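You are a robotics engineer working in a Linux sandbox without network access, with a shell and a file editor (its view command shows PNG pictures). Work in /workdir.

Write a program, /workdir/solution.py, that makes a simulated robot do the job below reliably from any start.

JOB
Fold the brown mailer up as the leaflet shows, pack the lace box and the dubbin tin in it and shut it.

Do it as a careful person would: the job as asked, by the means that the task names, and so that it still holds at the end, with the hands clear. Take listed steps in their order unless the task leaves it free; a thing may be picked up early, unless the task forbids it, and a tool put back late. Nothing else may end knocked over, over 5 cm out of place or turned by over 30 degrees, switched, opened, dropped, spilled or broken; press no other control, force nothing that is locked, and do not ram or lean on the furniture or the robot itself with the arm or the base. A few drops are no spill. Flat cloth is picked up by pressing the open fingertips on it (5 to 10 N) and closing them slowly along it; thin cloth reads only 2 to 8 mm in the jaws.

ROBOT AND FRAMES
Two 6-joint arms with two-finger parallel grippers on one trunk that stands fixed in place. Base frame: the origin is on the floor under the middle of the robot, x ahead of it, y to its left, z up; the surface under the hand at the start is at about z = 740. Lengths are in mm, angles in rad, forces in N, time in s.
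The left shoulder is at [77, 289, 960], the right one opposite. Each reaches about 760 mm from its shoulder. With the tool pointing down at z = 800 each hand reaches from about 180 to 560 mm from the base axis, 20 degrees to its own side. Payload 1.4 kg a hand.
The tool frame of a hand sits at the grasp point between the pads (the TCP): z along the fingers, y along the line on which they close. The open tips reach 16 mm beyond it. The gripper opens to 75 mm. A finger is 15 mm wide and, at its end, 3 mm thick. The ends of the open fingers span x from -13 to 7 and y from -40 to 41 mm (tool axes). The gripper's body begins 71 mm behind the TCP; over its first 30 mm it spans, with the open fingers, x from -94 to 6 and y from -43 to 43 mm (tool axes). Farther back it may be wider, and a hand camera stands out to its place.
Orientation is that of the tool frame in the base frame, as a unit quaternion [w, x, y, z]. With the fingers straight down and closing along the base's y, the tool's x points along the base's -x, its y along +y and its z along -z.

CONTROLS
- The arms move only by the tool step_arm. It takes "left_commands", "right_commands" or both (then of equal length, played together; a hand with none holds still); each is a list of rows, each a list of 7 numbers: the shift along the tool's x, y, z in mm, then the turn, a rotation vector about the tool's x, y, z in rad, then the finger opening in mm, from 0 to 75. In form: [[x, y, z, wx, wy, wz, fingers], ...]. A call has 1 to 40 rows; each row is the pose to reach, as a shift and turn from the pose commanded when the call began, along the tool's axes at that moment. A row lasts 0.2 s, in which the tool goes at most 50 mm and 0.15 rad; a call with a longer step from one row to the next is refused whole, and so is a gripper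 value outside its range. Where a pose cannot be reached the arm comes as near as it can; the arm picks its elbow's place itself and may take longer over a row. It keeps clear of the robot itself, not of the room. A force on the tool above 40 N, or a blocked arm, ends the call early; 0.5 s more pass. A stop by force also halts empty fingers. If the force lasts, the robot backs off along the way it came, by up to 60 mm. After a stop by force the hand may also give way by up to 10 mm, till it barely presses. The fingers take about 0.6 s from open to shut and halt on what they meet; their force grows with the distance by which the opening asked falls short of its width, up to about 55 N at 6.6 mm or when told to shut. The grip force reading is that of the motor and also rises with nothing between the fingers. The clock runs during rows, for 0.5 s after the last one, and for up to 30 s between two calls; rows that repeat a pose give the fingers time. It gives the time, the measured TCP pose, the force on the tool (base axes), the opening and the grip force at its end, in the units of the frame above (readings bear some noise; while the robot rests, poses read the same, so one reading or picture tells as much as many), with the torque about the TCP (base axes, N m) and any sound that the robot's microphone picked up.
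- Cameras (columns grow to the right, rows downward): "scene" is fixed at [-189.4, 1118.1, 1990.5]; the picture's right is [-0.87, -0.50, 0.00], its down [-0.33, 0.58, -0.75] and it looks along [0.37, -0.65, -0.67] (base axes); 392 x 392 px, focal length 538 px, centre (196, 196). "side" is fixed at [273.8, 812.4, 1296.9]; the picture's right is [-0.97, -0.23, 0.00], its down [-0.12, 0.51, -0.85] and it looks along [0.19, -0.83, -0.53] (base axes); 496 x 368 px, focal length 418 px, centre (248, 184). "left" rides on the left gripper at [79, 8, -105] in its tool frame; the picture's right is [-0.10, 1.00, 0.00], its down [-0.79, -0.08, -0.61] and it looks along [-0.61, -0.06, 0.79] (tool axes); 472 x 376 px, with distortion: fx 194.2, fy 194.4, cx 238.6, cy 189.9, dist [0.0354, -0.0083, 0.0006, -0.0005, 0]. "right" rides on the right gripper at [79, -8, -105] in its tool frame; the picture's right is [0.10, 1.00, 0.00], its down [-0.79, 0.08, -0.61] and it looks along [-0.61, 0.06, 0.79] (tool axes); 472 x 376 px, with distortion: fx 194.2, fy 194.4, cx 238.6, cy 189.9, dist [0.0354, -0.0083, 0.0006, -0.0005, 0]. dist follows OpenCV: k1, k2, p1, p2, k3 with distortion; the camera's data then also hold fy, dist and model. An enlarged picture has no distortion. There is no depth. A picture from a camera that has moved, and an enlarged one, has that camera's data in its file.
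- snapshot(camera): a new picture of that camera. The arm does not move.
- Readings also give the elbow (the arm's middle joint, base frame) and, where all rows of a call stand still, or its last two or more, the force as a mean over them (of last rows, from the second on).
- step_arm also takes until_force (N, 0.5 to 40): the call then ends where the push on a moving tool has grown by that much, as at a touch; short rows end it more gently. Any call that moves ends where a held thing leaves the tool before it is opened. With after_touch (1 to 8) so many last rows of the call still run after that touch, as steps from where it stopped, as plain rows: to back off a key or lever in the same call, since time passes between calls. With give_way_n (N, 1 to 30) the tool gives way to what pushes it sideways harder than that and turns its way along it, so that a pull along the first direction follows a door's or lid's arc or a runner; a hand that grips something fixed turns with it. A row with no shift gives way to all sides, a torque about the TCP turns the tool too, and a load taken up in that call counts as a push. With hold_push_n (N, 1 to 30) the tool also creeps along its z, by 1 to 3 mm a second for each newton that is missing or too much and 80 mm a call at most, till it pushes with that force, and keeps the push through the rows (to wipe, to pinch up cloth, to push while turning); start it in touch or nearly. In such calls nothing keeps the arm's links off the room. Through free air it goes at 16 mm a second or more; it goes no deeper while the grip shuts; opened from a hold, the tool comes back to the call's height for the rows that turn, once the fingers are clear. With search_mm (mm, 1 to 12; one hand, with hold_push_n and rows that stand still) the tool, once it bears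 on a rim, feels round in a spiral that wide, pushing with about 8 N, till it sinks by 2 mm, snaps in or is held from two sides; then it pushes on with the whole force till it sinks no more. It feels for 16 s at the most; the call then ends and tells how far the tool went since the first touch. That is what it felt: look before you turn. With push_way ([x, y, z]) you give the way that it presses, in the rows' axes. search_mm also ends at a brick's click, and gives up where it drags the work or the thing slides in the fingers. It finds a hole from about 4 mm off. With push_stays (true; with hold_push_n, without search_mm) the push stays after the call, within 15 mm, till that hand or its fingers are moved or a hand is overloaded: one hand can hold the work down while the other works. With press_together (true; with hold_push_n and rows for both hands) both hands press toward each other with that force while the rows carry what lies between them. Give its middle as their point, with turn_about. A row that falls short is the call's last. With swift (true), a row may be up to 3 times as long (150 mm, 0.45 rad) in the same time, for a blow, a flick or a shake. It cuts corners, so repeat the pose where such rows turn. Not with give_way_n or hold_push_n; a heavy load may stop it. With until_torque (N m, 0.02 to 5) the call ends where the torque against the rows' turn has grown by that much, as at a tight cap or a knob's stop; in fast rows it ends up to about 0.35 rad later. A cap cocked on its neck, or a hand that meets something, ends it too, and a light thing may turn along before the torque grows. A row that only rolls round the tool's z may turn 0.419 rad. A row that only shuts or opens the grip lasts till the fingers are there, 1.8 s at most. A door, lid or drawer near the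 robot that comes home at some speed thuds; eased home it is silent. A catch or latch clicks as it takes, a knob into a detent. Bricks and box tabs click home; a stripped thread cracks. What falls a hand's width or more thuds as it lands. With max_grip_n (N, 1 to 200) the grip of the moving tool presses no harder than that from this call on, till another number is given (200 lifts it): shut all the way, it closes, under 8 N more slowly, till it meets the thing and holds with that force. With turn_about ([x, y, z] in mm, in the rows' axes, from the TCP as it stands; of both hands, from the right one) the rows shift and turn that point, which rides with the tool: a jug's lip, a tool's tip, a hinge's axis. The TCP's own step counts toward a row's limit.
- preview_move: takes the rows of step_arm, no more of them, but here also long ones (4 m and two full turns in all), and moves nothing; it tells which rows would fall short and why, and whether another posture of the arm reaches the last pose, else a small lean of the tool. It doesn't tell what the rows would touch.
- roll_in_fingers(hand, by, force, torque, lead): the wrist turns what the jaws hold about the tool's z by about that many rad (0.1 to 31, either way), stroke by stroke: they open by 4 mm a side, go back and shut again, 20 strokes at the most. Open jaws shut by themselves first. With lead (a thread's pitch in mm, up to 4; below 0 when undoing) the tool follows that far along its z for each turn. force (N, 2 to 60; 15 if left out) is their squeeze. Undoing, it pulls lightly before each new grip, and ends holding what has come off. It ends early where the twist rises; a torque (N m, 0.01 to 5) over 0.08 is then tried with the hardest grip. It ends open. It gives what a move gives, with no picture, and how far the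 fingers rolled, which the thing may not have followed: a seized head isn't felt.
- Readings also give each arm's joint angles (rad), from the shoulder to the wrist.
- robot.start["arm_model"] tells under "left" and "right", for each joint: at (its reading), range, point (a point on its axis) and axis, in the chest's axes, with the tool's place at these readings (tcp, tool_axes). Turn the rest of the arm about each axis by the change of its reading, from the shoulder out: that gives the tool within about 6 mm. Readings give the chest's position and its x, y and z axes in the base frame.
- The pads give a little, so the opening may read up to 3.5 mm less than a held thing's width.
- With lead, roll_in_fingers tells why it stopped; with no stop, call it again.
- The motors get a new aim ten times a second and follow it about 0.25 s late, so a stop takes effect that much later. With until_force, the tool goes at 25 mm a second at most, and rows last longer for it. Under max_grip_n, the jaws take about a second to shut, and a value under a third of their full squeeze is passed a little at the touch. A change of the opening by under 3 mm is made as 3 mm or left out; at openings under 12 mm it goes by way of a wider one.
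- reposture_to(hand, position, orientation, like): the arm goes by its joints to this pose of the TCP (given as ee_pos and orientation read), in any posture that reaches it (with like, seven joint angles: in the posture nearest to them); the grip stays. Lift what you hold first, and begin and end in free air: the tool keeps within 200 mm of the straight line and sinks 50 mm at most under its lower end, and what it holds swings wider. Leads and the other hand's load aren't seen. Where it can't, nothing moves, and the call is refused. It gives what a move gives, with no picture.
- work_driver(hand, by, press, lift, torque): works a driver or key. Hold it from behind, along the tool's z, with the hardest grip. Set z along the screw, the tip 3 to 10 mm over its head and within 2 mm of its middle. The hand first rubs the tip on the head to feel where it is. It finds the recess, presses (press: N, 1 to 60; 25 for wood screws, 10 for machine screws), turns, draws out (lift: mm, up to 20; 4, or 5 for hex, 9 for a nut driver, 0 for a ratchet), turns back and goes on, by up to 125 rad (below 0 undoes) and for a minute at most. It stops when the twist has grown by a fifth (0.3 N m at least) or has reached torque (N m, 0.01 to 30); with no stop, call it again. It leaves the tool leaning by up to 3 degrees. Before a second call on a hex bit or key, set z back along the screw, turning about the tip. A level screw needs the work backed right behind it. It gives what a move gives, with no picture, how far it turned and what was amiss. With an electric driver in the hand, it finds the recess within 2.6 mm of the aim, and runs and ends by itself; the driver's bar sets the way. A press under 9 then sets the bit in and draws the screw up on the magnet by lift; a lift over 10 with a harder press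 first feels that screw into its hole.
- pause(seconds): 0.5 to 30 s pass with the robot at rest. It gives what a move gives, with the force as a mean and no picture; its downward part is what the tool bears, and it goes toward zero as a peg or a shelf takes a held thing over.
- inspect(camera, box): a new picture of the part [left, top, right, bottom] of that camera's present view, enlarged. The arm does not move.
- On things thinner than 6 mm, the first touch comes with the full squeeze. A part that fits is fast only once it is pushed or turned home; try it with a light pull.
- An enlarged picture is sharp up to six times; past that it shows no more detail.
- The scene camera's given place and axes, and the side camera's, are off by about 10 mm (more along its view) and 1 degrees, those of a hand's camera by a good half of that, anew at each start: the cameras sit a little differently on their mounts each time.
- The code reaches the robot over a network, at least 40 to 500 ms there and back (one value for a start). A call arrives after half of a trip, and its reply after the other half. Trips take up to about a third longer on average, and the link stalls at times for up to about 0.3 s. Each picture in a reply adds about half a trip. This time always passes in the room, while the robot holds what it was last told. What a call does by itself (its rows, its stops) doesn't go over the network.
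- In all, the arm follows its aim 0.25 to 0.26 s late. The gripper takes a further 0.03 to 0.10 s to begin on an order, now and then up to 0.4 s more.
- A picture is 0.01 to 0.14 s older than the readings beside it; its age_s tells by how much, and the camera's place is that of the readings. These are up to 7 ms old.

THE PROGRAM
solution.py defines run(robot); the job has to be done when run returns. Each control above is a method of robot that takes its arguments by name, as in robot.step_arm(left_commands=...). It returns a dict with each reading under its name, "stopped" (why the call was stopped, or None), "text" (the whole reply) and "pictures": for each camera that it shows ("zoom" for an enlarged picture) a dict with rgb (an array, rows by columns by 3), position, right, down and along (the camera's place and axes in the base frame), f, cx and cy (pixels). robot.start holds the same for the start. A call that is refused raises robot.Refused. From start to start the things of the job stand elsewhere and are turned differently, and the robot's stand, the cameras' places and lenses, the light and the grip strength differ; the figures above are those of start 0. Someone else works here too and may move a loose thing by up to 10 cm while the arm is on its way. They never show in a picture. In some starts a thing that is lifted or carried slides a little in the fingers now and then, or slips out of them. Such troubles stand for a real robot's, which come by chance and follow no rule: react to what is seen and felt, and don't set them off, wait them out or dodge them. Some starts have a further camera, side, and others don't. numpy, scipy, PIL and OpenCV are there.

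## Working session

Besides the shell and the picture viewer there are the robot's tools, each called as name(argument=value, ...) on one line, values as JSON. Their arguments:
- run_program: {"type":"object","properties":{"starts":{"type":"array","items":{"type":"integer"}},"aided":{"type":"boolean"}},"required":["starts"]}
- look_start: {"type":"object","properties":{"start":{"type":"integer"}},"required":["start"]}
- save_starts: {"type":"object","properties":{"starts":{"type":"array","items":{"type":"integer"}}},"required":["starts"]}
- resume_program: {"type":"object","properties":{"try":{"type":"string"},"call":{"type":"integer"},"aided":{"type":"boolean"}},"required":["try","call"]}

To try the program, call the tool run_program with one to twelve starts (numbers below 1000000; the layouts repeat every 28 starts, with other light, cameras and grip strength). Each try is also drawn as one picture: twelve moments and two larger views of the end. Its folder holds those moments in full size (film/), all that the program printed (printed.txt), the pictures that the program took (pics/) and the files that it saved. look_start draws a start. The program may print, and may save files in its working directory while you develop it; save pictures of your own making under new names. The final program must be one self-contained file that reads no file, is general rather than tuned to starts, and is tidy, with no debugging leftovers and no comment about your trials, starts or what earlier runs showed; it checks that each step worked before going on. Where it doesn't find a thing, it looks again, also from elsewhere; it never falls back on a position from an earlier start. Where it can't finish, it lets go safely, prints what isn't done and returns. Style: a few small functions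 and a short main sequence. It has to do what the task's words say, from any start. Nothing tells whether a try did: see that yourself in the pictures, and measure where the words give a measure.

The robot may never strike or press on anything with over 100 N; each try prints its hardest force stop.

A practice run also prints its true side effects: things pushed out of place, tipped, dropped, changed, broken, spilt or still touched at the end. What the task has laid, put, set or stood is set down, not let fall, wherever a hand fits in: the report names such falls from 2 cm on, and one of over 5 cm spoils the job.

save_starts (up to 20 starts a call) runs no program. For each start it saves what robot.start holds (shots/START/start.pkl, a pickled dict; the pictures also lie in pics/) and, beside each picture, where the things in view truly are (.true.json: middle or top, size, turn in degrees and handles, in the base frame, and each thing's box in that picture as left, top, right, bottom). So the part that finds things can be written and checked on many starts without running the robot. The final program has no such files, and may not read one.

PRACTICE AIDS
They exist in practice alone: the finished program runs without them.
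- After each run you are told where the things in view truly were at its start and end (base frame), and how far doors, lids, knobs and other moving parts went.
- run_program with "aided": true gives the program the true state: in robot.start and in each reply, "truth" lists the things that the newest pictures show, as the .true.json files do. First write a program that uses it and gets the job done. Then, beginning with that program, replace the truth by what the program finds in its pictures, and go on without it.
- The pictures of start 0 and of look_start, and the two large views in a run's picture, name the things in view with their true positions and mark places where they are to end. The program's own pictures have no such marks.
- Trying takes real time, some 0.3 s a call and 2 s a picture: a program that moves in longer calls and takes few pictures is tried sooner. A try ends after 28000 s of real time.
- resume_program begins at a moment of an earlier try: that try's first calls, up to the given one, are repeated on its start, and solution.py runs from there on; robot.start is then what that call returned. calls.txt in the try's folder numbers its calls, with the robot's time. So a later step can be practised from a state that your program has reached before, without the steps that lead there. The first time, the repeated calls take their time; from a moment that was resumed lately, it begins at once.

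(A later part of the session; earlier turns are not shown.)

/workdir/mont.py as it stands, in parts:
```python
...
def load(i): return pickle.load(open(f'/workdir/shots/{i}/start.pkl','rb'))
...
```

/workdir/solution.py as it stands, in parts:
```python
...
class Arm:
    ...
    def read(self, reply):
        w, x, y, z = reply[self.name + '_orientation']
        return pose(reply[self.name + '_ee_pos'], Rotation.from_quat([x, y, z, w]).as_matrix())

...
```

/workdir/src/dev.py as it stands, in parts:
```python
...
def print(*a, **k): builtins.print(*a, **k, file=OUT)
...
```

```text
truly, at the start (base frame, mm): brown mailer middle [357.0, 102.0, 741.0], turned -74.0 degrees; lace box middle [367.0, -225.0, 748.0], turned -137.0 degrees; brown mailer inside top [360.0, 104.0, 743.0], turned -74.0 degrees; dubbin tin middle [390.0, 407.0, 749.0], turned -96.0 degrees; brown mailer right front ear middle [305.0, -39.0, 741.0], turned to -0.0 degrees (shut 90.0, open 0.0); brown mailer front wall middle [270.0, 77.0, 741.0], turned to 0.0 degrees (shut 90.0, open 0.0); brown mailer left outer wall middle [320.0, 227.0, 741.0], turned to -0.0 degrees (shut 90.0, open 0.0); brown mailer left wall top middle [311.0, 261.0, 741.0], turned to 0.0 degrees (shut 90.0, open 0.0); brown mailer right outer wall middle [393.0, -22.0, 741.0], turned to -0.0 degrees (shut 90.0, open 0.0); brown mailer left inner wall middle [301.0, 294.0, 741.0], turned to 0.0 degrees (shut 90.0, open 0.0); brown mailer right wall top middle [402.0, -56.0, 741.0], turned to 0.0 degrees (shut 90.0, open 0.0); brown mailer left front ear middle [237.0, 194.0, 741.0], turned to -0.0 degrees (shut 90.0, open 0.0); brown mailer right inner wall middle [412.0, -89.0, 741.0], turned to 0.0 degrees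 (shut 90.0, open 0.0); brown mailer left back ear middle [408.0, 244.0, 741.0], turned to 0.0 degrees (shut 90.0, open 0.0); brown mailer back wall middle [444.0, 128.0, 741.0], turned to -0.0 degrees (shut 90.0, open 0.0); brown mailer right back ear middle [476.0, 11.0, 741.0], turned to 0.0 degrees (shut 90.0, open 0.0)
truly, at the end (base frame, mm): brown mailer middle [383.0, -16.0, 741.0], turned -92.0 degrees; lace box middle [378.0, -46.0, 751.0], turned -92.0 degrees; brown mailer inside top [387.0, -16.0, 743.0], turned -92.0 degrees; dubbin tin middle [385.0, 35.0, 752.0], turned 113.0 degrees; brown mailer left wall top middle [385.0, 79.0, 804.0], turned to 94.1 degrees (shut 90.0, open 0.0); brown mailer right wall top middle [380.0, -111.0, 804.0], turned to 94.3 degrees (shut 90.0, open 0.0); brown mailer left outer wall middle [385.0, 82.0, 773.0], turned to 89.6 degrees (shut 90.0, open 0.0); brown mailer left front ear middle [352.0, 80.0, 772.0], turned to 89.5 degrees (shut 90.0, open 0.0); brown mailer right outer wall middle [380.0, -115.0, 773.0], turned to 89.6 degrees (shut 90.0, open 0.0); brown mailer right front ear middle [347.0, -110.0, 772.0], turned to 89.5 degrees (shut 90.0, open 0.0); brown mailer left lid wing middle [386.0, 70.0, 779.0], turned to 92.3 degrees (shut 90.0, open 0.0); brown mailer left inner wall middle [385.0, 75.0, 773.0], turned to 85.2 degrees (shut 90.0, open 0.0); brown mailer right inner wall middle [380.0, -107.0, 773.0], turned to 85.0 degrees (shut 90.0, open 0.0); brown mailer right lid wing middle [381.0, -102.0, 779.0], turned to 93.1 degrees (shut 90.0, open 0.0); brown mailer left back ear middle [417.0, 78.0, 771.0], turned to 89.5 degrees (shut 90.0, open 0.0); brown mailer right back ear middle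 [412.0, -112.0, 771.0], turned to 89.5 degrees (shut 90.0, open 0.0)
truly, parts that move: brown mailer right front ear turns from 90 (shut) to 0 (open) degrees: -0 at the start, -70.4 to 153.1 on the way, 89.5 at the end; brown mailer front wall turns from 90 (shut) to 0 (open) degrees: 0 at the start, 0 to 158.6 on the way, 89.2 at the end; brown mailer left outer wall turns from 90 (shut) to 0 (open) degrees: -0 at the start, -0 to 90.4 on the way, 89.6 at the end; brown mailer left wall top turns from 90 (shut) to 0 (open) degrees: 0 at the start, -0.5 to 99 on the way, 94.1 at the end; brown mailer right outer wall turns from 90 (shut) to 0 (open) degrees: -0 at the start, -0 to 90.4 on the way, 89.6 at the end; brown mailer left inner wall turns from 90 (shut) to 0 (open) degrees: 0 at the start, -0.6 to 109.2 on the way, 85.2 at the end; brown mailer right wall top turns from 90 (shut) to 0 (open) degrees: 0 at the start, -0.1 to 99.6 on the way, 94.3 at the end; brown mailer left front ear turns from 90 (shut) to 0 (open) degrees: -0 at the start, -70.4 to 151.5 on the way, 89.5 at the end
The mailer is folded, packed and shut.

start 239: the program ran to its end; ended at 1159 s after 629 calls; force stops 0; side effects: none; picture: runs/100_start239/film.png
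truly, at the start (base frame, mm): brown mailer middle [521.0, 51.0, 741.0], turned 5.0 degrees; lace box middle [547.0, -247.0, 748.0], turned -143.0 degrees; brown mailer inside top [521.0, 55.0, 743.0], turned 5.0 degrees; dubbin tin middle [493.0, 399.0, 749.0], turned -5.0 degrees; brown mailer tuck flap middle [498.0, 315.0, 741.0], turned to -0.0 degrees (shut 90.0, open 0.0); brown mailer left lid wing middle [396.0, 221.0, 741.0], turned to 0.0 degrees (shut 90.0, open 0.0); brown mailer lid middle [506.0, 230.0, 741.0], turned to -0.0 degrees (shut 90.0, open 0.0)
truly, at the end (base frame, mm): brown mailer middle [376.0, -20.0, 741.0], turned -91.0 degrees; lace box middle [369.0, -50.0, 751.0], turned -92.0 degrees; brown mailer inside top [380.0, -20.0, 743.0], turned -91.0 degrees; dubbin tin middle [379.0, 27.0, 752.0], turned -125.0 degrees; brown mailer left wall top middle [378.0, 75.0, 804.0], turned to 94.5 degrees (shut 90.0, open 0.0); brown mailer right wall top middle [374.0, -115.0, 804.0], turned to 94.4 degrees (shut 90.0, open 0.0); brown mailer left outer wall middle [378.0, 78.0, 773.0], turned to 89.6 degrees (shut 90.0, open 0.0); brown mailer left front ear middle [345.0, 76.0, 772.0], turned to 89.5 degrees (shut 90.0, open 0.0); brown mailer right front ear middle [341.0, -115.0, 772.0], turned to 89.5 degrees (shut 90.0, open 0.0); brown mailer right outer wall middle [374.0, -119.0, 773.0], turned to 89.6 degrees (shut 90.0, open 0.0); brown mailer left inner wall middle [378.0, 71.0, 773.0], turned to 84.8 degrees (shut 90.0, open 0.0); brown mailer left lid wing middle [378.0, 65.0, 779.0], turned to 93.3 degrees (shut 90.0, open 0.0); brown mailer right inner wall middle [374.0, -112.0, 773.0], turned to 85.0 degrees (shut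 90.0, open 0.0); brown mailer right lid wing middle [375.0, -105.0, 779.0], turned to 94.8 degrees (shut 90.0, open 0.0); brown mailer left back ear middle [410.0, 74.0, 771.0], turned to 89.5 degrees (shut 90.0, open 0.0); brown mailer right back ear middle [406.0, -116.0, 771.0], turned to 89.5 degrees (shut 90.0, open 0.0)
truly, parts that move: brown mailer tuck flap turns from 90 (shut) to 0 (open) degrees: -0 at the start, -0 to 119.2 on the way, 88.5 at the end; brown mailer left lid wing turns from 90 (shut) to 0 (open) degrees: 0 at the start, -6 to 160.5 on the way, 93.3 at the end; brown mailer lid turns from 90 (shut) to 0 (open) degrees: -0 at the start, -63.1 to 91.1 on the way, 91.1 at the end; brown mailer left front ear turns from 90 (shut) to 0 (open) degrees: -0 at the start, -61.2 to 151 on the way, 89.5 at the end; brown mailer left back ear turns from 90 (shut) to 0 (open) degrees: 0 at the start, -72.6 to 147.8 on the way, 89.5 at the end; brown mailer left wall top turns from 90 (shut) to 0 (open) degrees: 0 at the start, -0.6 to 99.1 on the way, 94.5 at the end; brown mailer left inner wall turns from 90 (shut) to 0 (open) degrees: 0 at the start, -0.2 to 108.3 on the way, 84.8 at the end; brown mailer left outer wall turns from 90 (shut) to 0 (open) degrees: -0 at the start, -0 to 90.4 on the way, 89.6 at the end
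The mailer is folded, packed and shut.

start 240: the program ran to its end; ended at 1180 s after 616 calls; force stops 0; side effects: none; picture: runs/100_start240/film.png
truly, at the start (base frame, mm): brown mailer middle [275.0, -59.0, 741.0], turned -64.0 degrees; lace box middle [196.0, -397.0, 748.0], turned 70.0 degrees; brown mailer inside top [278.0, -58.0, 743.0], turned -64.0 degrees; dubbin tin middle [419.0, 413.0, 749.0], turned -59.0 degrees; brown mailer right wall top middle [347.0, -208.0, 741.0], turned to 0.0 degrees (shut 90.0, open 0.0); brown mailer right outer wall middle [332.0, -176.0, 741.0], turned to -0.0 degrees (shut 90.0, open 0.0); brown mailer right inner wall middle [362.0, -238.0, 741.0], turned to 0.0 degrees (shut 90.0, open 0.0); brown mailer right front ear middle [248.0, -207.0, 741.0], turned to -0.0 degrees (shut 90.0, open 0.0); brown mailer right back ear middle [408.0, -129.0, 741.0], turned to 0.0 degrees (shut 90.0, open 0.0); brown mailer left back ear middle [302.0, 89.0, 741.0], turned to 0.0 degrees (shut 90.0, open 0.0); brown mailer left lid wing middle [389.0, 119.0, 741.0], turned to 0.0 degrees (shut 90.0, open 0.0); brown mailer left outer wall middle [218.0, 58.0, 741.0], turned to -0.0 degrees (shut 90.0, open 0.0); brown mailer front wall middle [194.0, -99.0, 741.0], turned to 0.0 degrees (shut 90.0, open 0.0); brown mailer left wall top middle [203.0, 89.0, 741.0], turned to 0.0 degrees (shut 90.0, open 0.0); brown mailer back wall middle [356.0, -20.0, 741.0], turned to -0.0 degrees (shut 90.0, open 0.0); brown mailer left inner wall middle [188.0, 120.0, 741.0], turned to 0.0 degrees (shut 90.0, open 0.0)
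truly, at the end (base frame, mm): brown mailer middle [375.0, -21.0, 741.0], turned -90.0 degrees; brown mailer inside top [379.0, -21.0, 743.0], turned -90.0 degrees; dubbin tin middle [376.0, 32.0, 752.0], turned -178.0 degrees; brown mailer right wall top middle [375.0, -116.0, 804.0], turned to 94.4 degrees (shut 90.0, open 0.0); brown mailer left wall top middle [374.0, 74.0, 804.0], turned to 94.1 degrees (shut 90.0, open 0.0); brown mailer right outer wall middle [375.0, -120.0, 773.0], turned to 89.6 degrees (shut 90.0, open 0.0); brown mailer left outer wall middle [374.0, 78.0, 773.0], turned to 89.6 degrees (shut 90.0, open 0.0); brown mailer right lid wing middle [376.0, -107.0, 779.0], turned to 91.4 degrees (shut 90.0, open 0.0); brown mailer right inner wall middle [375.0, -112.0, 773.0], turned to 85.0 degrees (shut 90.0, open 0.0); brown mailer left lid wing middle [375.0, 65.0, 779.0], turned to 92.9 degrees (shut 90.0, open 0.0); brown mailer left inner wall middle [374.0, 70.0, 773.0], turned to 85.2 degrees (shut 90.0, open 0.0); brown mailer right back ear middle [407.0, -116.0, 771.0], turned to 89.5 degrees (shut 90.0, open 0.0); brown mailer left back ear middle [406.0, 74.0, 771.0], turned to 89.5 degrees (shut 90.0, open 0.0); brown mailer lid middle [375.0, -21.0, 802.0], turned to 91.1 degrees (shut 90.0, open 0.0); brown mailer front wall middle [315.0, -21.0, 773.0], turned to 89.2 degrees (shut 90.0, open 0.0); brown mailer tuck flap middle [318.0, -21.0, 772.0], turned to 88.5 degrees (shut 90.0, open 0.0)
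truly, parts that move: brown mailer right wall top turns from 90 (shut) to 0 (open) degrees: 0 at the start, 0 to 98.3 on the way, 94.4 at the end; brown mailer right outer wall turns from 90 (shut) to 0 (open) degrees: -0 at the start, -0 to 90.4 on the way, 89.6 at the end; brown mailer right inner wall turns from 90 (shut) to 0 (open) degrees: 0 at the start, 0 to 103.5 on the way, 85 at the end; brown mailer right front ear turns from 90 (shut) to 0 (open) degrees: -0 at the start, -64.5 to 151.1 on the way, 89.5 at the end; brown mailer right back ear turns from 90 (shut) to 0 (open) degrees: 0 at the start, -72.2 to 147.1 on the way, 89.5 at the end; brown mailer left back ear turns from 90 (shut) to 0 (open) degrees: 0 at the start, -72.2 to 150.5 on the way, 89.5 at the end; brown mailer left lid wing turns from 90 (shut) to 0 (open) degrees: 0 at the start, -3.3 to 159.7 on the way, 92.9 at the end; brown mailer left outer wall turns from 90 (shut) to 0 (open) degrees: -0 at the start, -0 to 90.4 on the way, 89.6 at the end
The mailer is folded, packed and shut.

start 241: the program ran to its end; ended at 1110 s after 646 calls; force stops 0; side effects: none; picture: runs/100_start241/film.png
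truly, at the start (base frame, mm): brown mailer middle [472.0, -21.0, 741.0], turned -54.0 degrees; lace box middle [424.0, -321.0, 748.0], turned -128.0 degrees; brown mailer inside top [476.0, -18.0, 743.0], turned -54.0 degrees; dubbin tin middle [582.0, 330.0, 749.0], turned 136.0 degrees; brown mailer right front ear middle [471.0, -171.0, 741.0], turned to -0.0 degrees (shut 90.0, open 0.0); brown mailer left inner wall middle [355.0, 141.0, 741.0], turned to 0.0 degrees (shut 90.0, open 0.0)
truly, at the end (base frame, mm): brown mailer middle [383.0, -13.0, 741.0], turned -90.0 degrees; lace box middle [386.0, -38.0, 751.0], turned -91.0 degrees; brown mailer inside top [387.0, -13.0, 743.0], turned -90.0 degrees; dubbin tin middle [386.0, 36.0, 752.0], turned 105.0 degrees; brown mailer left wall top middle [383.0, 83.0, 804.0], turned to 94.3 degrees (shut 90.0, open 0.0); brown mailer right wall top middle [383.0, -108.0, 804.0], turned to 94.4 degrees (shut 90.0, open 0.0); brown mailer left outer wall middle [383.0, 86.0, 773.0], turned to 89.6 degrees (shut 90.0, open 0.0); brown mailer left front ear middle [350.0, 83.0, 772.0], turned to 89.5 degrees (shut 90.0, open 0.0); brown mailer right front ear middle [350.0, -108.0, 772.0], turned to 89.5 degrees (shut 90.0, open 0.0); brown mailer right outer wall middle [383.0, -111.0, 773.0], turned to 89.6 degrees (shut 90.0, open 0.0); brown mailer left inner wall middle [383.0, 79.0, 773.0], turned to 85.0 degrees (shut 90.0, open 0.0); brown mailer left lid wing middle [384.0, 73.0, 779.0], turned to 93.3 degrees (shut 90.0, open 0.0); brown mailer right inner wall middle [383.0, -104.0, 773.0], turned to 84.9 degrees (shut 90.0, open 0.0); brown mailer right lid wing middle [383.0, -98.0, 779.0], turned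 to 92.9 degrees (shut 90.0, open 0.0); brown mailer left back ear middle [415.0, 82.0, 771.0], turned to 89.5 degrees (shut 90.0, open 0.0); brown mailer right back ear middle [415.0, -108.0, 771.0], turned to 89.5 degrees (shut 90.0, open 0.0)
truly, parts that move: brown mailer right front ear turns from 90 (shut) to 0 (open) degrees: -0 at the start, -71.2 to 152.9 on the way, 89.5 at the end; brown mailer left inner wall turns from 90 (shut) to 0 (open) degrees: 0 at the start, -0.1 to 110.5 on the way, 85 at the end; brown mailer front wall turns from 90 (shut) to 0 (open) degrees: 0 at the start, 0 to 158.9 on the way, 89.2 at the end; brown mailer left wall top turns from 90 (shut) to 0 (open) degrees: 0 at the start, -0.1 to 99 on the way, 94.3 at the end; brown mailer left outer wall turns from 90 (shut) to 0 (open) degrees: -0 at the start, -0 to 90.4 on the way, 89.6 at the end; brown mailer left back ear turns from 90 (shut) to 0 (open) degrees: 0 at the start, -70.6 to 149.9 on the way, 89.5 at the end; brown mailer left front ear turns from 90 (shut) to 0 (open) degrees: -0 at the start, -71.2 to 151.9 on the way, 89.5 at the end; brown mailer right outer wall turns from 90 (shut) to 0 (open) degrees: -0 at the start, -0 to 90.4 on the way, 89.6 at the end
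The mailer is folded, packed and shut.
```

```bash
cd /workdir; ls runs/100_start231 runs/100_start231/film; ls runs/100_start231/pics | grep png | tail -16; ls runs/100_start240/pics | grep png | tail -16; grep -n -i "stop" runs/100_start23[17]/calls.txt | head; grep -c "left the tool" runs/100_*/calls.txt; head -3 runs/100_start231/calls.txt | cut -c1-200
```

```text
runs/100_start231:
calls.txt
film
film.png
pics
printed.txt
solution.py

runs/100_start231/film:
00_0s.png
01_37s.png
02_81s.png
03_126s.png
04_186s.png
05_257s.png
06_356s.png
07_500s.png
08_690s.png
09_808s.png
10_948s.png
11_1104s.png
601_right.png
604_left.png
605_right.png
607_left.png
609_left.png
617_left.png
618_right.png
620_left.png
633_left.png
636_left.png
637_right.png
641_left.png
642_right.png
668_right.png
690_left.png
691_right.png
578_right.png
581_left.png
582_right.png
584_left.png
586_left.png
594_left.png
595_right.png
597_left.png
611_left.png
614_left.png
615_right.png
619_left.png
620_right.png
646_right.png
671_left.png
672_right.png
runs/100_start230/calls.txt:0
runs/100_start231/calls.txt:0
runs/100_start232/calls.txt:0
runs/100_start233/calls.txt:0
runs/100_start234/calls.txt:0
runs/100_start235/calls.txt:0
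runs/100_start236/calls.txt:0
runs/100_start237/calls.txt:0
runs/100_start238/calls.txt:0
runs/100_start239/calls.txt:0
runs/100_start240/calls.txt:0
runs/100_start241/calls.txt:0
1 3.1 s step_arm
2 3.2 s snapshot
3 3.4 s snapshot
```

View /workdir/runs/100_start231/film.png

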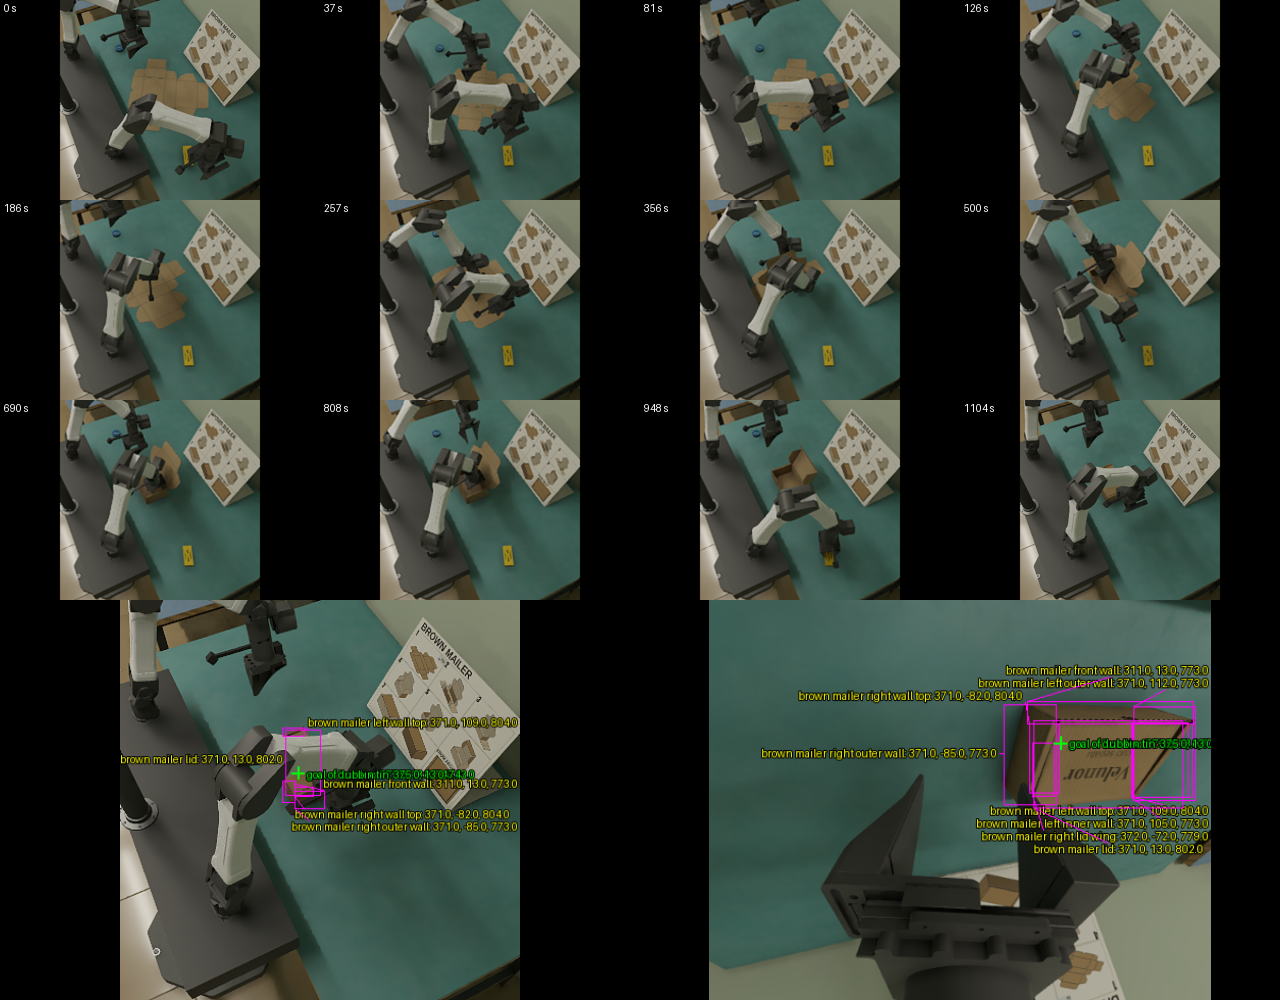

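```bash
cd /workdir && cat > sheet.py <<'P'
import sys, glob, json, cv2, numpy as np
tiles=[]
for d in sorted(glob.glob(f'runs/{sys.argv[1]}_*')):
    pics=sorted(glob.glob(d+'/pics/*.png'), key=lambda p:int(p.split('/')[-1].split('_')[0]))
    left=[p for p in pics if 'left' in p][-8:]
    def pos(p): return json.load(open(p[:-4]+'.json'))['position']
    top=max(left,key=lambda p: pos(p)[2])
    for p in (top,pics[-1]):
        im=cv2.imread(p)
        im=im[0:230,90:400] if p==top else im[20:250,162:472]
        im=np.ascontiguousarray(cv2.convertScaleAbs(cv2.resize(im,(248,184)),alpha=1.5)); cv2.putText(im,d[-3:],(3,178),0,.5,(255,255,255),1); tiles.append(im)
while len(tiles)%6: tiles.append(tiles[0]*0)
cv2.imwrite('/tmp/sheet.png',np.vstack([np.hstack(tiles[i:i+6]) for i in range(0,len(tiles),6)]))
P
python3 sheet.py 100 || cat runs/100_start231/pics/633_left.json
```

```text
(no output)
```

View /tmp/sheet.png

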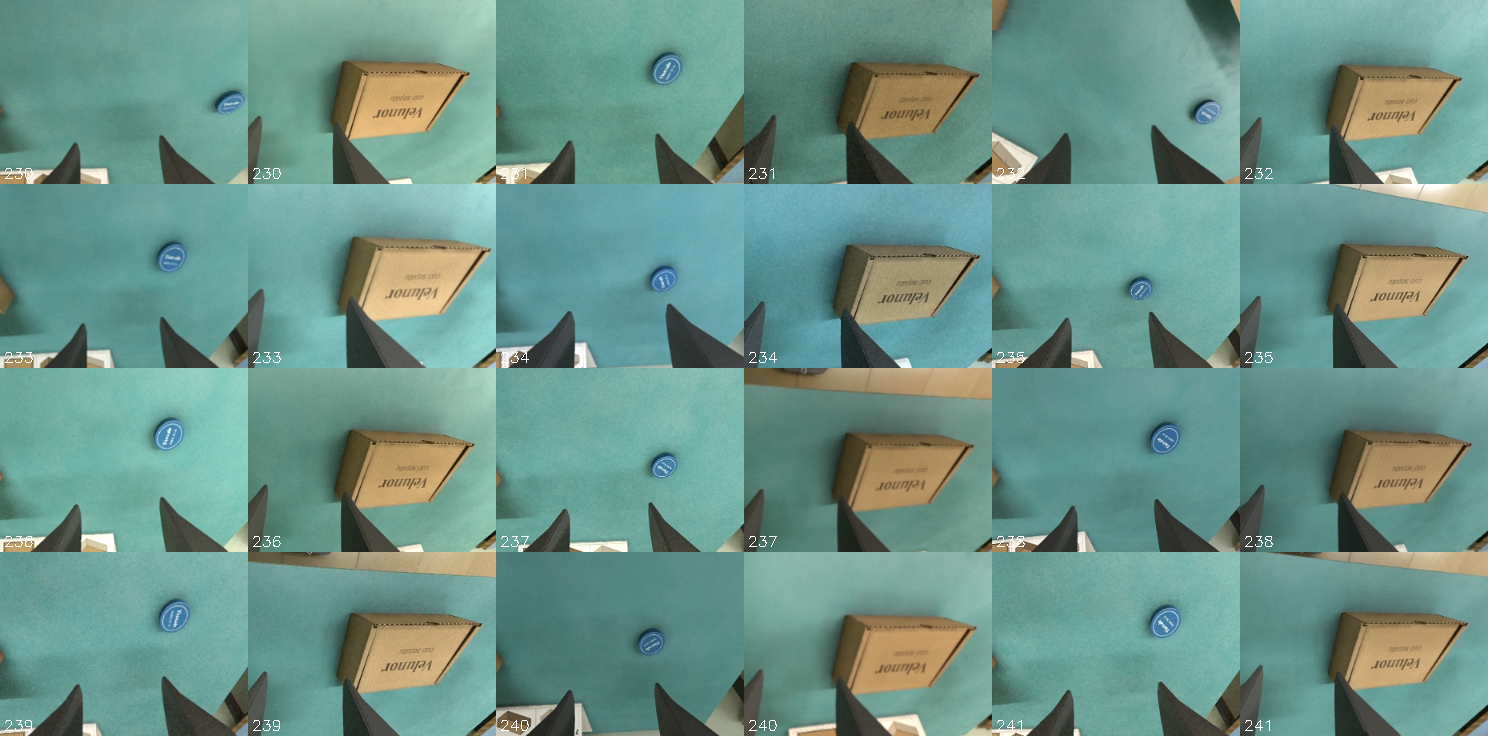

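```bash
cd /workdir && sed -i 's/top=max(left,key=lambda p: pos(p)\[2\])/top=[p for p in left if abs(pos(p)[1])<90 and pos(p)[2]>980][-1]/' sheet.py && python3 sheet.py 100
```

```text
(no output)
```

View /tmp/sheet.png

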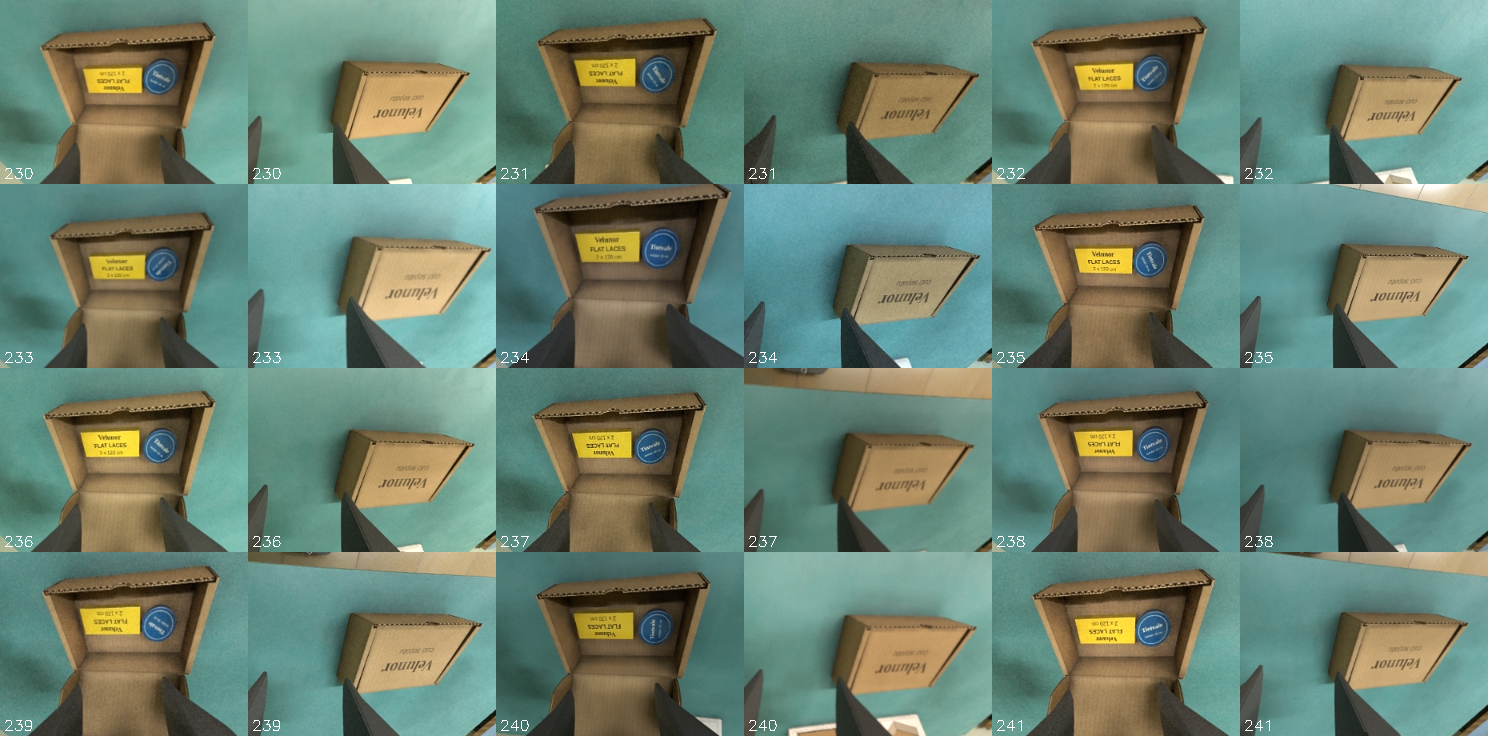

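```bash
cd /workdir && cmp solution.py old/final_100.py; head -22 solution.py; grep -n "#" solution.py | cut -c1-150; grep -niE "trial|start [0-9]|debug|truth|earlier|pickle|todo" solution.py; python3 - <<'P'
import ast,re
s=open('solution.py').read(); t=ast.parse(s)
fs=[n for n in ast.walk(t) if isinstance(n,ast.FunctionDef)]
print(len(fs), sorted([(n.end_lineno-n.lineno+1,n.name) for n in fs])[-5:])
print('unused',[n.name for n in fs if len(re.findall(r'\b'+n.name+r'\b',s))<2])
print('unused consts',[x.id for n in t.body if isinstance(n,ast.Assign) for x in ast.walk(n.targets[0]) if isinstance(x,ast.Name) and len(re.findall(r'\b'+x.id+r'\b',s))<2])
P
```

```text
"""Folds the brown mailer, packs the lace box and the dubbin tin in it and shuts it."""
import re
from contextlib import contextmanager, suppress
from functools import partial

import cv2
import numpy as np
from scipy.ndimage import map_coordinates
from scipy.optimize import least_squares
from scipy.spatial.transform import Rotation

inv, norm = np.linalg.inv, np.linalg.norm


class Failed(Exception):
    """A step that could not be completed."""


def tries(count, complaint):
    """Counts the tries of a step, which leaves the loop once it has worked."""
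    yield from range(count)
    raise Failed(complaint)
25:# ---------------------------------------------------------------- poses
82:# ---------------------------------------------------------------- arms
306:# ---------------------------------------------------------------- the flat blank and the cameras
472:# ---------------------------------------------------------------- the mailer's panels
509:# ---------------------------------------------------------------- seeing the part-folded mailer
630:# ---------------------------------------------------------------- seeing the things to pack
714:# ---------------------------------------------------------------- working on the mailer
988:# ---------------------------------------------------------------- folding
1196:# ---------------------------------------------------------------- the lid
1323:# ---------------------------------------------------------------- packing
1494:# ---------------------------------------------------------------- the job
177 [(20, 'crease_wing'), (20, 'fit_lie'), (20, 'panels'), (21, 'finger_edges'), (24, 'prise')]
unused ['run']
unused consts []
```

run_program(starts=[242,243,244,245,246,247,248,249,250,251,252,253])

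```text
start 242: the program ran to its end; ended at 1095 s after 641 calls; force stops 0; side effects: none; picture: runs/101_start242/film.png
truly, at the start (base frame, mm): brown mailer middle [281.0, 70.0, 741.0], turned -92.0 degrees; lace box middle [435.0, -204.0, 748.0], turned 50.0 degrees; brown mailer inside top [285.0, 70.0, 743.0], turned -92.0 degrees; dubbin tin middle [317.0, 392.0, 749.0], turned -66.0 degrees; brown mailer right outer wall middle [278.0, -60.0, 741.0], turned to -0.0 degrees (shut 90.0, open 0.0); brown mailer right wall top middle [277.0, -95.0, 741.0], turned to 0.0 degrees (shut 90.0, open 0.0); brown mailer right front ear middle [189.0, -48.0, 741.0], turned to -0.0 degrees (shut 90.0, open 0.0); brown mailer right inner wall middle [276.0, -129.0, 741.0], turned to 0.0 degrees (shut 90.0, open 0.0); brown mailer right back ear middle [367.0, -53.0, 741.0], turned to 0.0 degrees (shut 90.0, open 0.0); brown mailer front wall middle [191.0, 73.0, 741.0], turned to 0.0 degrees (shut 90.0, open 0.0); brown mailer back wall middle [372.0, 68.0, 741.0], turned to -0.0 degrees (shut 90.0, open 0.0); brown mailer right lid wing middle [458.0, -45.0, 741.0], turned to 0.0 degrees (shut 90.0, open 0.0); brown mailer lid middle [461.0, 65.0, 741.0], turned to -0.0 degrees (shut 90.0, open 0.0); brown mailer left outer wall middle [285.0, 200.0, 741.0], turned to -0.0 degrees (shut 90.0, open 0.0); brown mailer left front ear middle [196.0, 194.0, 741.0], turned to -0.0 degrees (shut 90.0, open 0.0); brown mailer left back ear middle [374.0, 189.0, 741.0], turned to 0.0 degrees (shut 90.0, open 0.0)
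truly, at the end (base frame, mm): brown mailer middle [373.0, -5.0, 741.0], turned -90.0 degrees; lace box middle [368.0, -35.0, 751.0], turned 89.0 degrees; brown mailer inside top [377.0, -5.0, 743.0], turned -90.0 degrees; dubbin tin middle [371.0, 47.0, 752.0], turned 145.0 degrees; brown mailer right wall top middle [372.0, -100.0, 804.0], turned to 94.4 degrees (shut 90.0, open 0.0); brown mailer left wall top middle [373.0, 91.0, 804.0], turned to 94.2 degrees (shut 90.0, open 0.0); brown mailer right outer wall middle [372.0, -103.0, 773.0], turned to 89.6 degrees (shut 90.0, open 0.0); brown mailer left outer wall middle [373.0, 94.0, 773.0], turned to 89.6 degrees (shut 90.0, open 0.0); brown mailer right inner wall middle [372.0, -96.0, 773.0], turned to 84.9 degrees (shut 90.0, open 0.0); brown mailer left lid wing middle [373.0, 82.0, 779.0], turned to 89.9 degrees (shut 90.0, open 0.0); brown mailer right lid wing middle [373.0, -90.0, 779.0], turned to 94.5 degrees (shut 90.0, open 0.0); brown mailer left inner wall middle [373.0, 87.0, 773.0], turned to 85.1 degrees (shut 90.0, open 0.0); brown mailer right back ear middle [404.0, -100.0, 771.0], turned to 89.5 degrees (shut 90.0, open 0.0); brown mailer left back ear middle [405.0, 90.0, 771.0], turned to 89.5 degrees (shut 90.0, open 0.0); brown mailer lid middle [373.0, -5.0, 802.0], turned to 91.1 degrees (shut 90.0, open 0.0); brown mailer front wall middle [313.0, -4.0, 773.0], turned to 89.2 degrees (shut 90.0, open 0.0)
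truly, parts that move: brown mailer right outer wall turns from 90 (shut) to 0 (open) degrees: -0 at the start, -0 to 90.4 on the way, 89.6 at the end; brown mailer right wall top turns from 90 (shut) to 0 (open) degrees: 0 at the start, -0.5 to 98.7 on the way, 94.4 at the end; brown mailer right front ear turns from 90 (shut) to 0 (open) degrees: -0 at the start, -69.8 to 152.3 on the way, 89.5 at the end; brown mailer right inner wall turns from 90 (shut) to 0 (open) degrees: 0 at the start, 0 to 105.6 on the way, 84.9 at the end; brown mailer right back ear turns from 90 (shut) to 0 (open) degrees: 0 at the start, -70.1 to 146.9 on the way, 89.5 at the end; brown mailer front wall turns from 90 (shut) to 0 (open) degrees: 0 at the start, 0 to 158.4 on the way, 89.2 at the end; brown mailer back wall turns from 90 (shut) to 0 (open) degrees: -0 at the start, -0 to 158.5 on the way, 91.2 at the end; brown mailer right lid wing turns from 90 (shut) to 0 (open) degrees: 0 at the start, -1.9 to 163 on the way, 94.5 at the end
The mailer is folded, packed and shut.

start 243: the program ran to its end; ended at 1070 s after 620 calls; force stops 0; side effects: none; picture: runs/101_start243/film.png
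truly, at the start (base frame, mm): brown mailer middle [376.0, 106.0, 741.0], turned -72.0 degrees; lace box middle [405.0, -188.0, 748.0], turned 175.0 degrees; brown mailer inside top [380.0, 108.0, 743.0], turned -72.0 degrees; dubbin tin middle [395.0, 449.0, 749.0], turned -101.0 degrees; brown mailer left wall top middle [326.0, 263.0, 741.0], turned to 0.0 degrees (shut 90.0, open 0.0); brown mailer left outer wall middle [336.0, 230.0, 741.0], turned to -0.0 degrees (shut 90.0, open 0.0); brown mailer left inner wall middle [315.0, 296.0, 741.0], turned to 0.0 degrees (shut 90.0, open 0.0); brown mailer right front ear middle [329.0, -36.0, 741.0], turned to -0.0 degrees (shut 90.0, open 0.0); brown mailer left front ear middle [254.0, 194.0, 741.0], turned to -0.0 degrees (shut 90.0, open 0.0); brown mailer front wall middle [290.0, 79.0, 741.0], turned to 0.0 degrees (shut 90.0, open 0.0); brown mailer left back ear middle [424.0, 249.0, 741.0], turned to 0.0 degrees (shut 90.0, open 0.0); brown mailer right outer wall middle [416.0, -17.0, 741.0], turned to -0.0 degrees (shut 90.0, open 0.0); brown mailer right wall top middle [427.0, -51.0, 741.0], turned to 0.0 degrees (shut 90.0, open 0.0); brown mailer right inner wall middle [437.0, -83.0, 741.0], turned to 0.0 degrees (shut 90.0, open 0.0); brown mailer back wall middle [463.0, 134.0, 741.0], turned to -0.0 degrees (shut 90.0, open 0.0); brown mailer left lid wing middle [514.0, 267.0, 741.0], turned to 0.0 degrees (shut 90.0, open 0.0)
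truly, at the end (base frame, mm): brown mailer middle [382.0, -20.0, 742.0], turned -91.0 degrees; lace box middle [377.0, -49.0, 752.0], turned -91.0 degrees; brown mailer inside top [386.0, -20.0, 743.0], turned -91.0 degrees; dubbin tin middle [384.0, 34.0, 752.0], turned 139.0 degrees; brown mailer left wall top middle [383.0, 75.0, 804.0], turned to 94.8 degrees (shut 90.0, open 0.0); brown mailer right wall top middle [382.0, -115.0, 804.0], turned to 94.4 degrees (shut 90.0, open 0.0); brown mailer left outer wall middle [383.0, 79.0, 773.0], turned to 89.6 degrees (shut 90.0, open 0.0); brown mailer left front ear middle [350.0, 76.0, 772.0], turned to 89.5 degrees (shut 90.0, open 0.0); brown mailer right front ear middle [348.0, -115.0, 772.0], turned to 89.5 degrees (shut 90.0, open 0.0); brown mailer right outer wall middle [382.0, -118.0, 773.0], turned to 89.6 degrees (shut 90.0, open 0.0); brown mailer left inner wall middle [383.0, 72.0, 773.0], turned to 85.1 degrees (shut 90.0, open 0.0); brown mailer left lid wing middle [384.0, 65.0, 779.0], turned to 94.8 degrees (shut 90.0, open 0.0); brown mailer right lid wing middle [382.0, -106.0, 779.0], turned to 92.5 degrees (shut 90.0, open 0.0); brown mailer right inner wall middle [382.0, -111.0, 773.0], turned to 85.0 degrees (shut 90.0, open 0.0); brown mailer left back ear middle [415.0, 75.0, 771.0], turned to 89.5 degrees (shut 90.0, open 0.0); brown mailer right back ear middle [414.0, -115.0, 771.0], turned to 89.5 degrees (shut 90.0, open 0.0)
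truly, parts that move: brown mailer left wall top turns from 90 (shut) to 0 (open) degrees: 0 at the start, -1.4 to 99.4 on the way, 94.8 at the end; brown mailer left outer wall turns from 90 (shut) to 0 (open) degrees: -0 at the start, -0 to 90.4 on the way, 89.6 at the end; brown mailer left inner wall turns from 90 (shut) to 0 (open) degrees: 0 at the start, -0.4 to 111 on the way, 85.1 at the end; brown mailer right front ear turns from 90 (shut) to 0 (open) degrees: -0 at the start, -68.8 to 152.8 on the way, 89.5 at the end; brown mailer left front ear turns from 90 (shut) to 0 (open) degrees: -0 at the start, -68.8 to 151 on the way, 89.5 at the end; brown mailer front wall turns from 90 (shut) to 0 (open) degrees: 0 at the start, 0 to 158.1 on the way, 89.2 at the end; brown mailer left back ear turns from 90 (shut) to 0 (open) degrees: 0 at the start, -71 to 151.2 on the way, 89.5 at the end; brown mailer right outer wall turns from 90 (shut) to 0 (open) degrees: -0 at the start, -0 to 90.4 on the way, 89.6 at the end
The mailer is folded, packed and shut.

start 244: the program ran to its end; ended at 1104 s after 649 calls; force stops 0; side effects: none; picture: runs/101_start244/film.png
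truly, at the start (base frame, mm): brown mailer middle [396.0, 31.0, 741.0], turned -67.0 degrees; lace box middle [379.0, -369.0, 748.0], turned 46.0 degrees; brown mailer inside top [399.0, 33.0, 743.0], turned -67.0 degrees; dubbin tin middle [540.0, 377.0, 749.0], turned -180.0 degrees; brown mailer left outer wall middle [345.0, 151.0, 741.0], turned to -0.0 degrees (shut 90.0, open 0.0); brown mailer left wall top middle [331.0, 183.0, 741.0], turned to 0.0 degrees (shut 90.0, open 0.0); brown mailer left inner wall middle [318.0, 214.0, 741.0], turned to 0.0 degrees (shut 90.0, open 0.0); brown mailer left back ear middle [430.0, 178.0, 741.0], turned to 0.0 degrees (shut 90.0, open 0.0); brown mailer left front ear middle [266.0, 108.0, 741.0], turned to -0.0 degrees (shut 90.0, open 0.0); brown mailer back wall middle [479.0, 67.0, 741.0], turned to -0.0 degrees (shut 90.0, open 0.0); brown mailer left lid wing middle [518.0, 203.0, 741.0], turned to 0.0 degrees (shut 90.0, open 0.0); brown mailer front wall middle [313.0, -4.0, 741.0], turned to 0.0 degrees (shut 90.0, open 0.0); brown mailer right front ear middle [361.0, -115.0, 741.0], turned to -0.0 degrees (shut 90.0, open 0.0); brown mailer lid middle [561.0, 101.0, 741.0], turned to -0.0 degrees (shut 90.0, open 0.0); brown mailer right outer wall middle [447.0, -88.0, 741.0], turned to -0.0 degrees (shut 90.0, open 0.0); brown mailer right wall top middle [460.0, -121.0, 741.0], turned to 0.0 degrees (shut 90.0, open 0.0)
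truly, at the end (base frame, mm): brown mailer middle [381.0, -9.0, 741.0], turned -88.0 degrees; lace box middle [385.0, -34.0, 751.0], turned 91.0 degrees; brown mailer inside top [385.0, -9.0, 743.0], turned -88.0 degrees; dubbin tin middle [380.0, 42.0, 752.0], turned 151.0 degrees; brown mailer left wall top middle [377.0, 86.0, 804.0], turned to 94.1 degrees (shut 90.0, open 0.0); brown mailer right wall top middle [384.0, -104.0, 804.0], turned to 94.3 degrees (shut 90.0, open 0.0); brown mailer left front ear middle [344.0, 85.0, 772.0], turned to 89.5 degrees (shut 90.0, open 0.0); brown mailer left outer wall middle [377.0, 90.0, 773.0], turned to 89.6 degrees (shut 90.0, open 0.0); brown mailer right front ear middle [351.0, -105.0, 772.0], turned to 89.5 degrees (shut 90.0, open 0.0); brown mailer right outer wall middle [384.0, -107.0, 773.0], turned to 89.6 degrees (shut 90.0, open 0.0); brown mailer left inner wall middle [377.0, 83.0, 773.0], turned to 85.3 degrees (shut 90.0, open 0.0); brown mailer left lid wing middle [378.0, 77.0, 779.0], turned to 93.3 degrees (shut 90.0, open 0.0); brown mailer right inner wall middle [384.0, -100.0, 773.0], turned to 85.1 degrees (shut 90.0, open 0.0); brown mailer right lid wing middle [384.0, -94.0, 779.0], turned to 93.1 degrees (shut 90.0, open 0.0); brown mailer left back ear middle [409.0, 87.0, 771.0], turned to 89.5 degrees (shut 90.0, open 0.0); brown mailer right back ear middle [416.0, -103.0, 771.0], turned to 89.5 degrees (shut 90.0, open 0.0)
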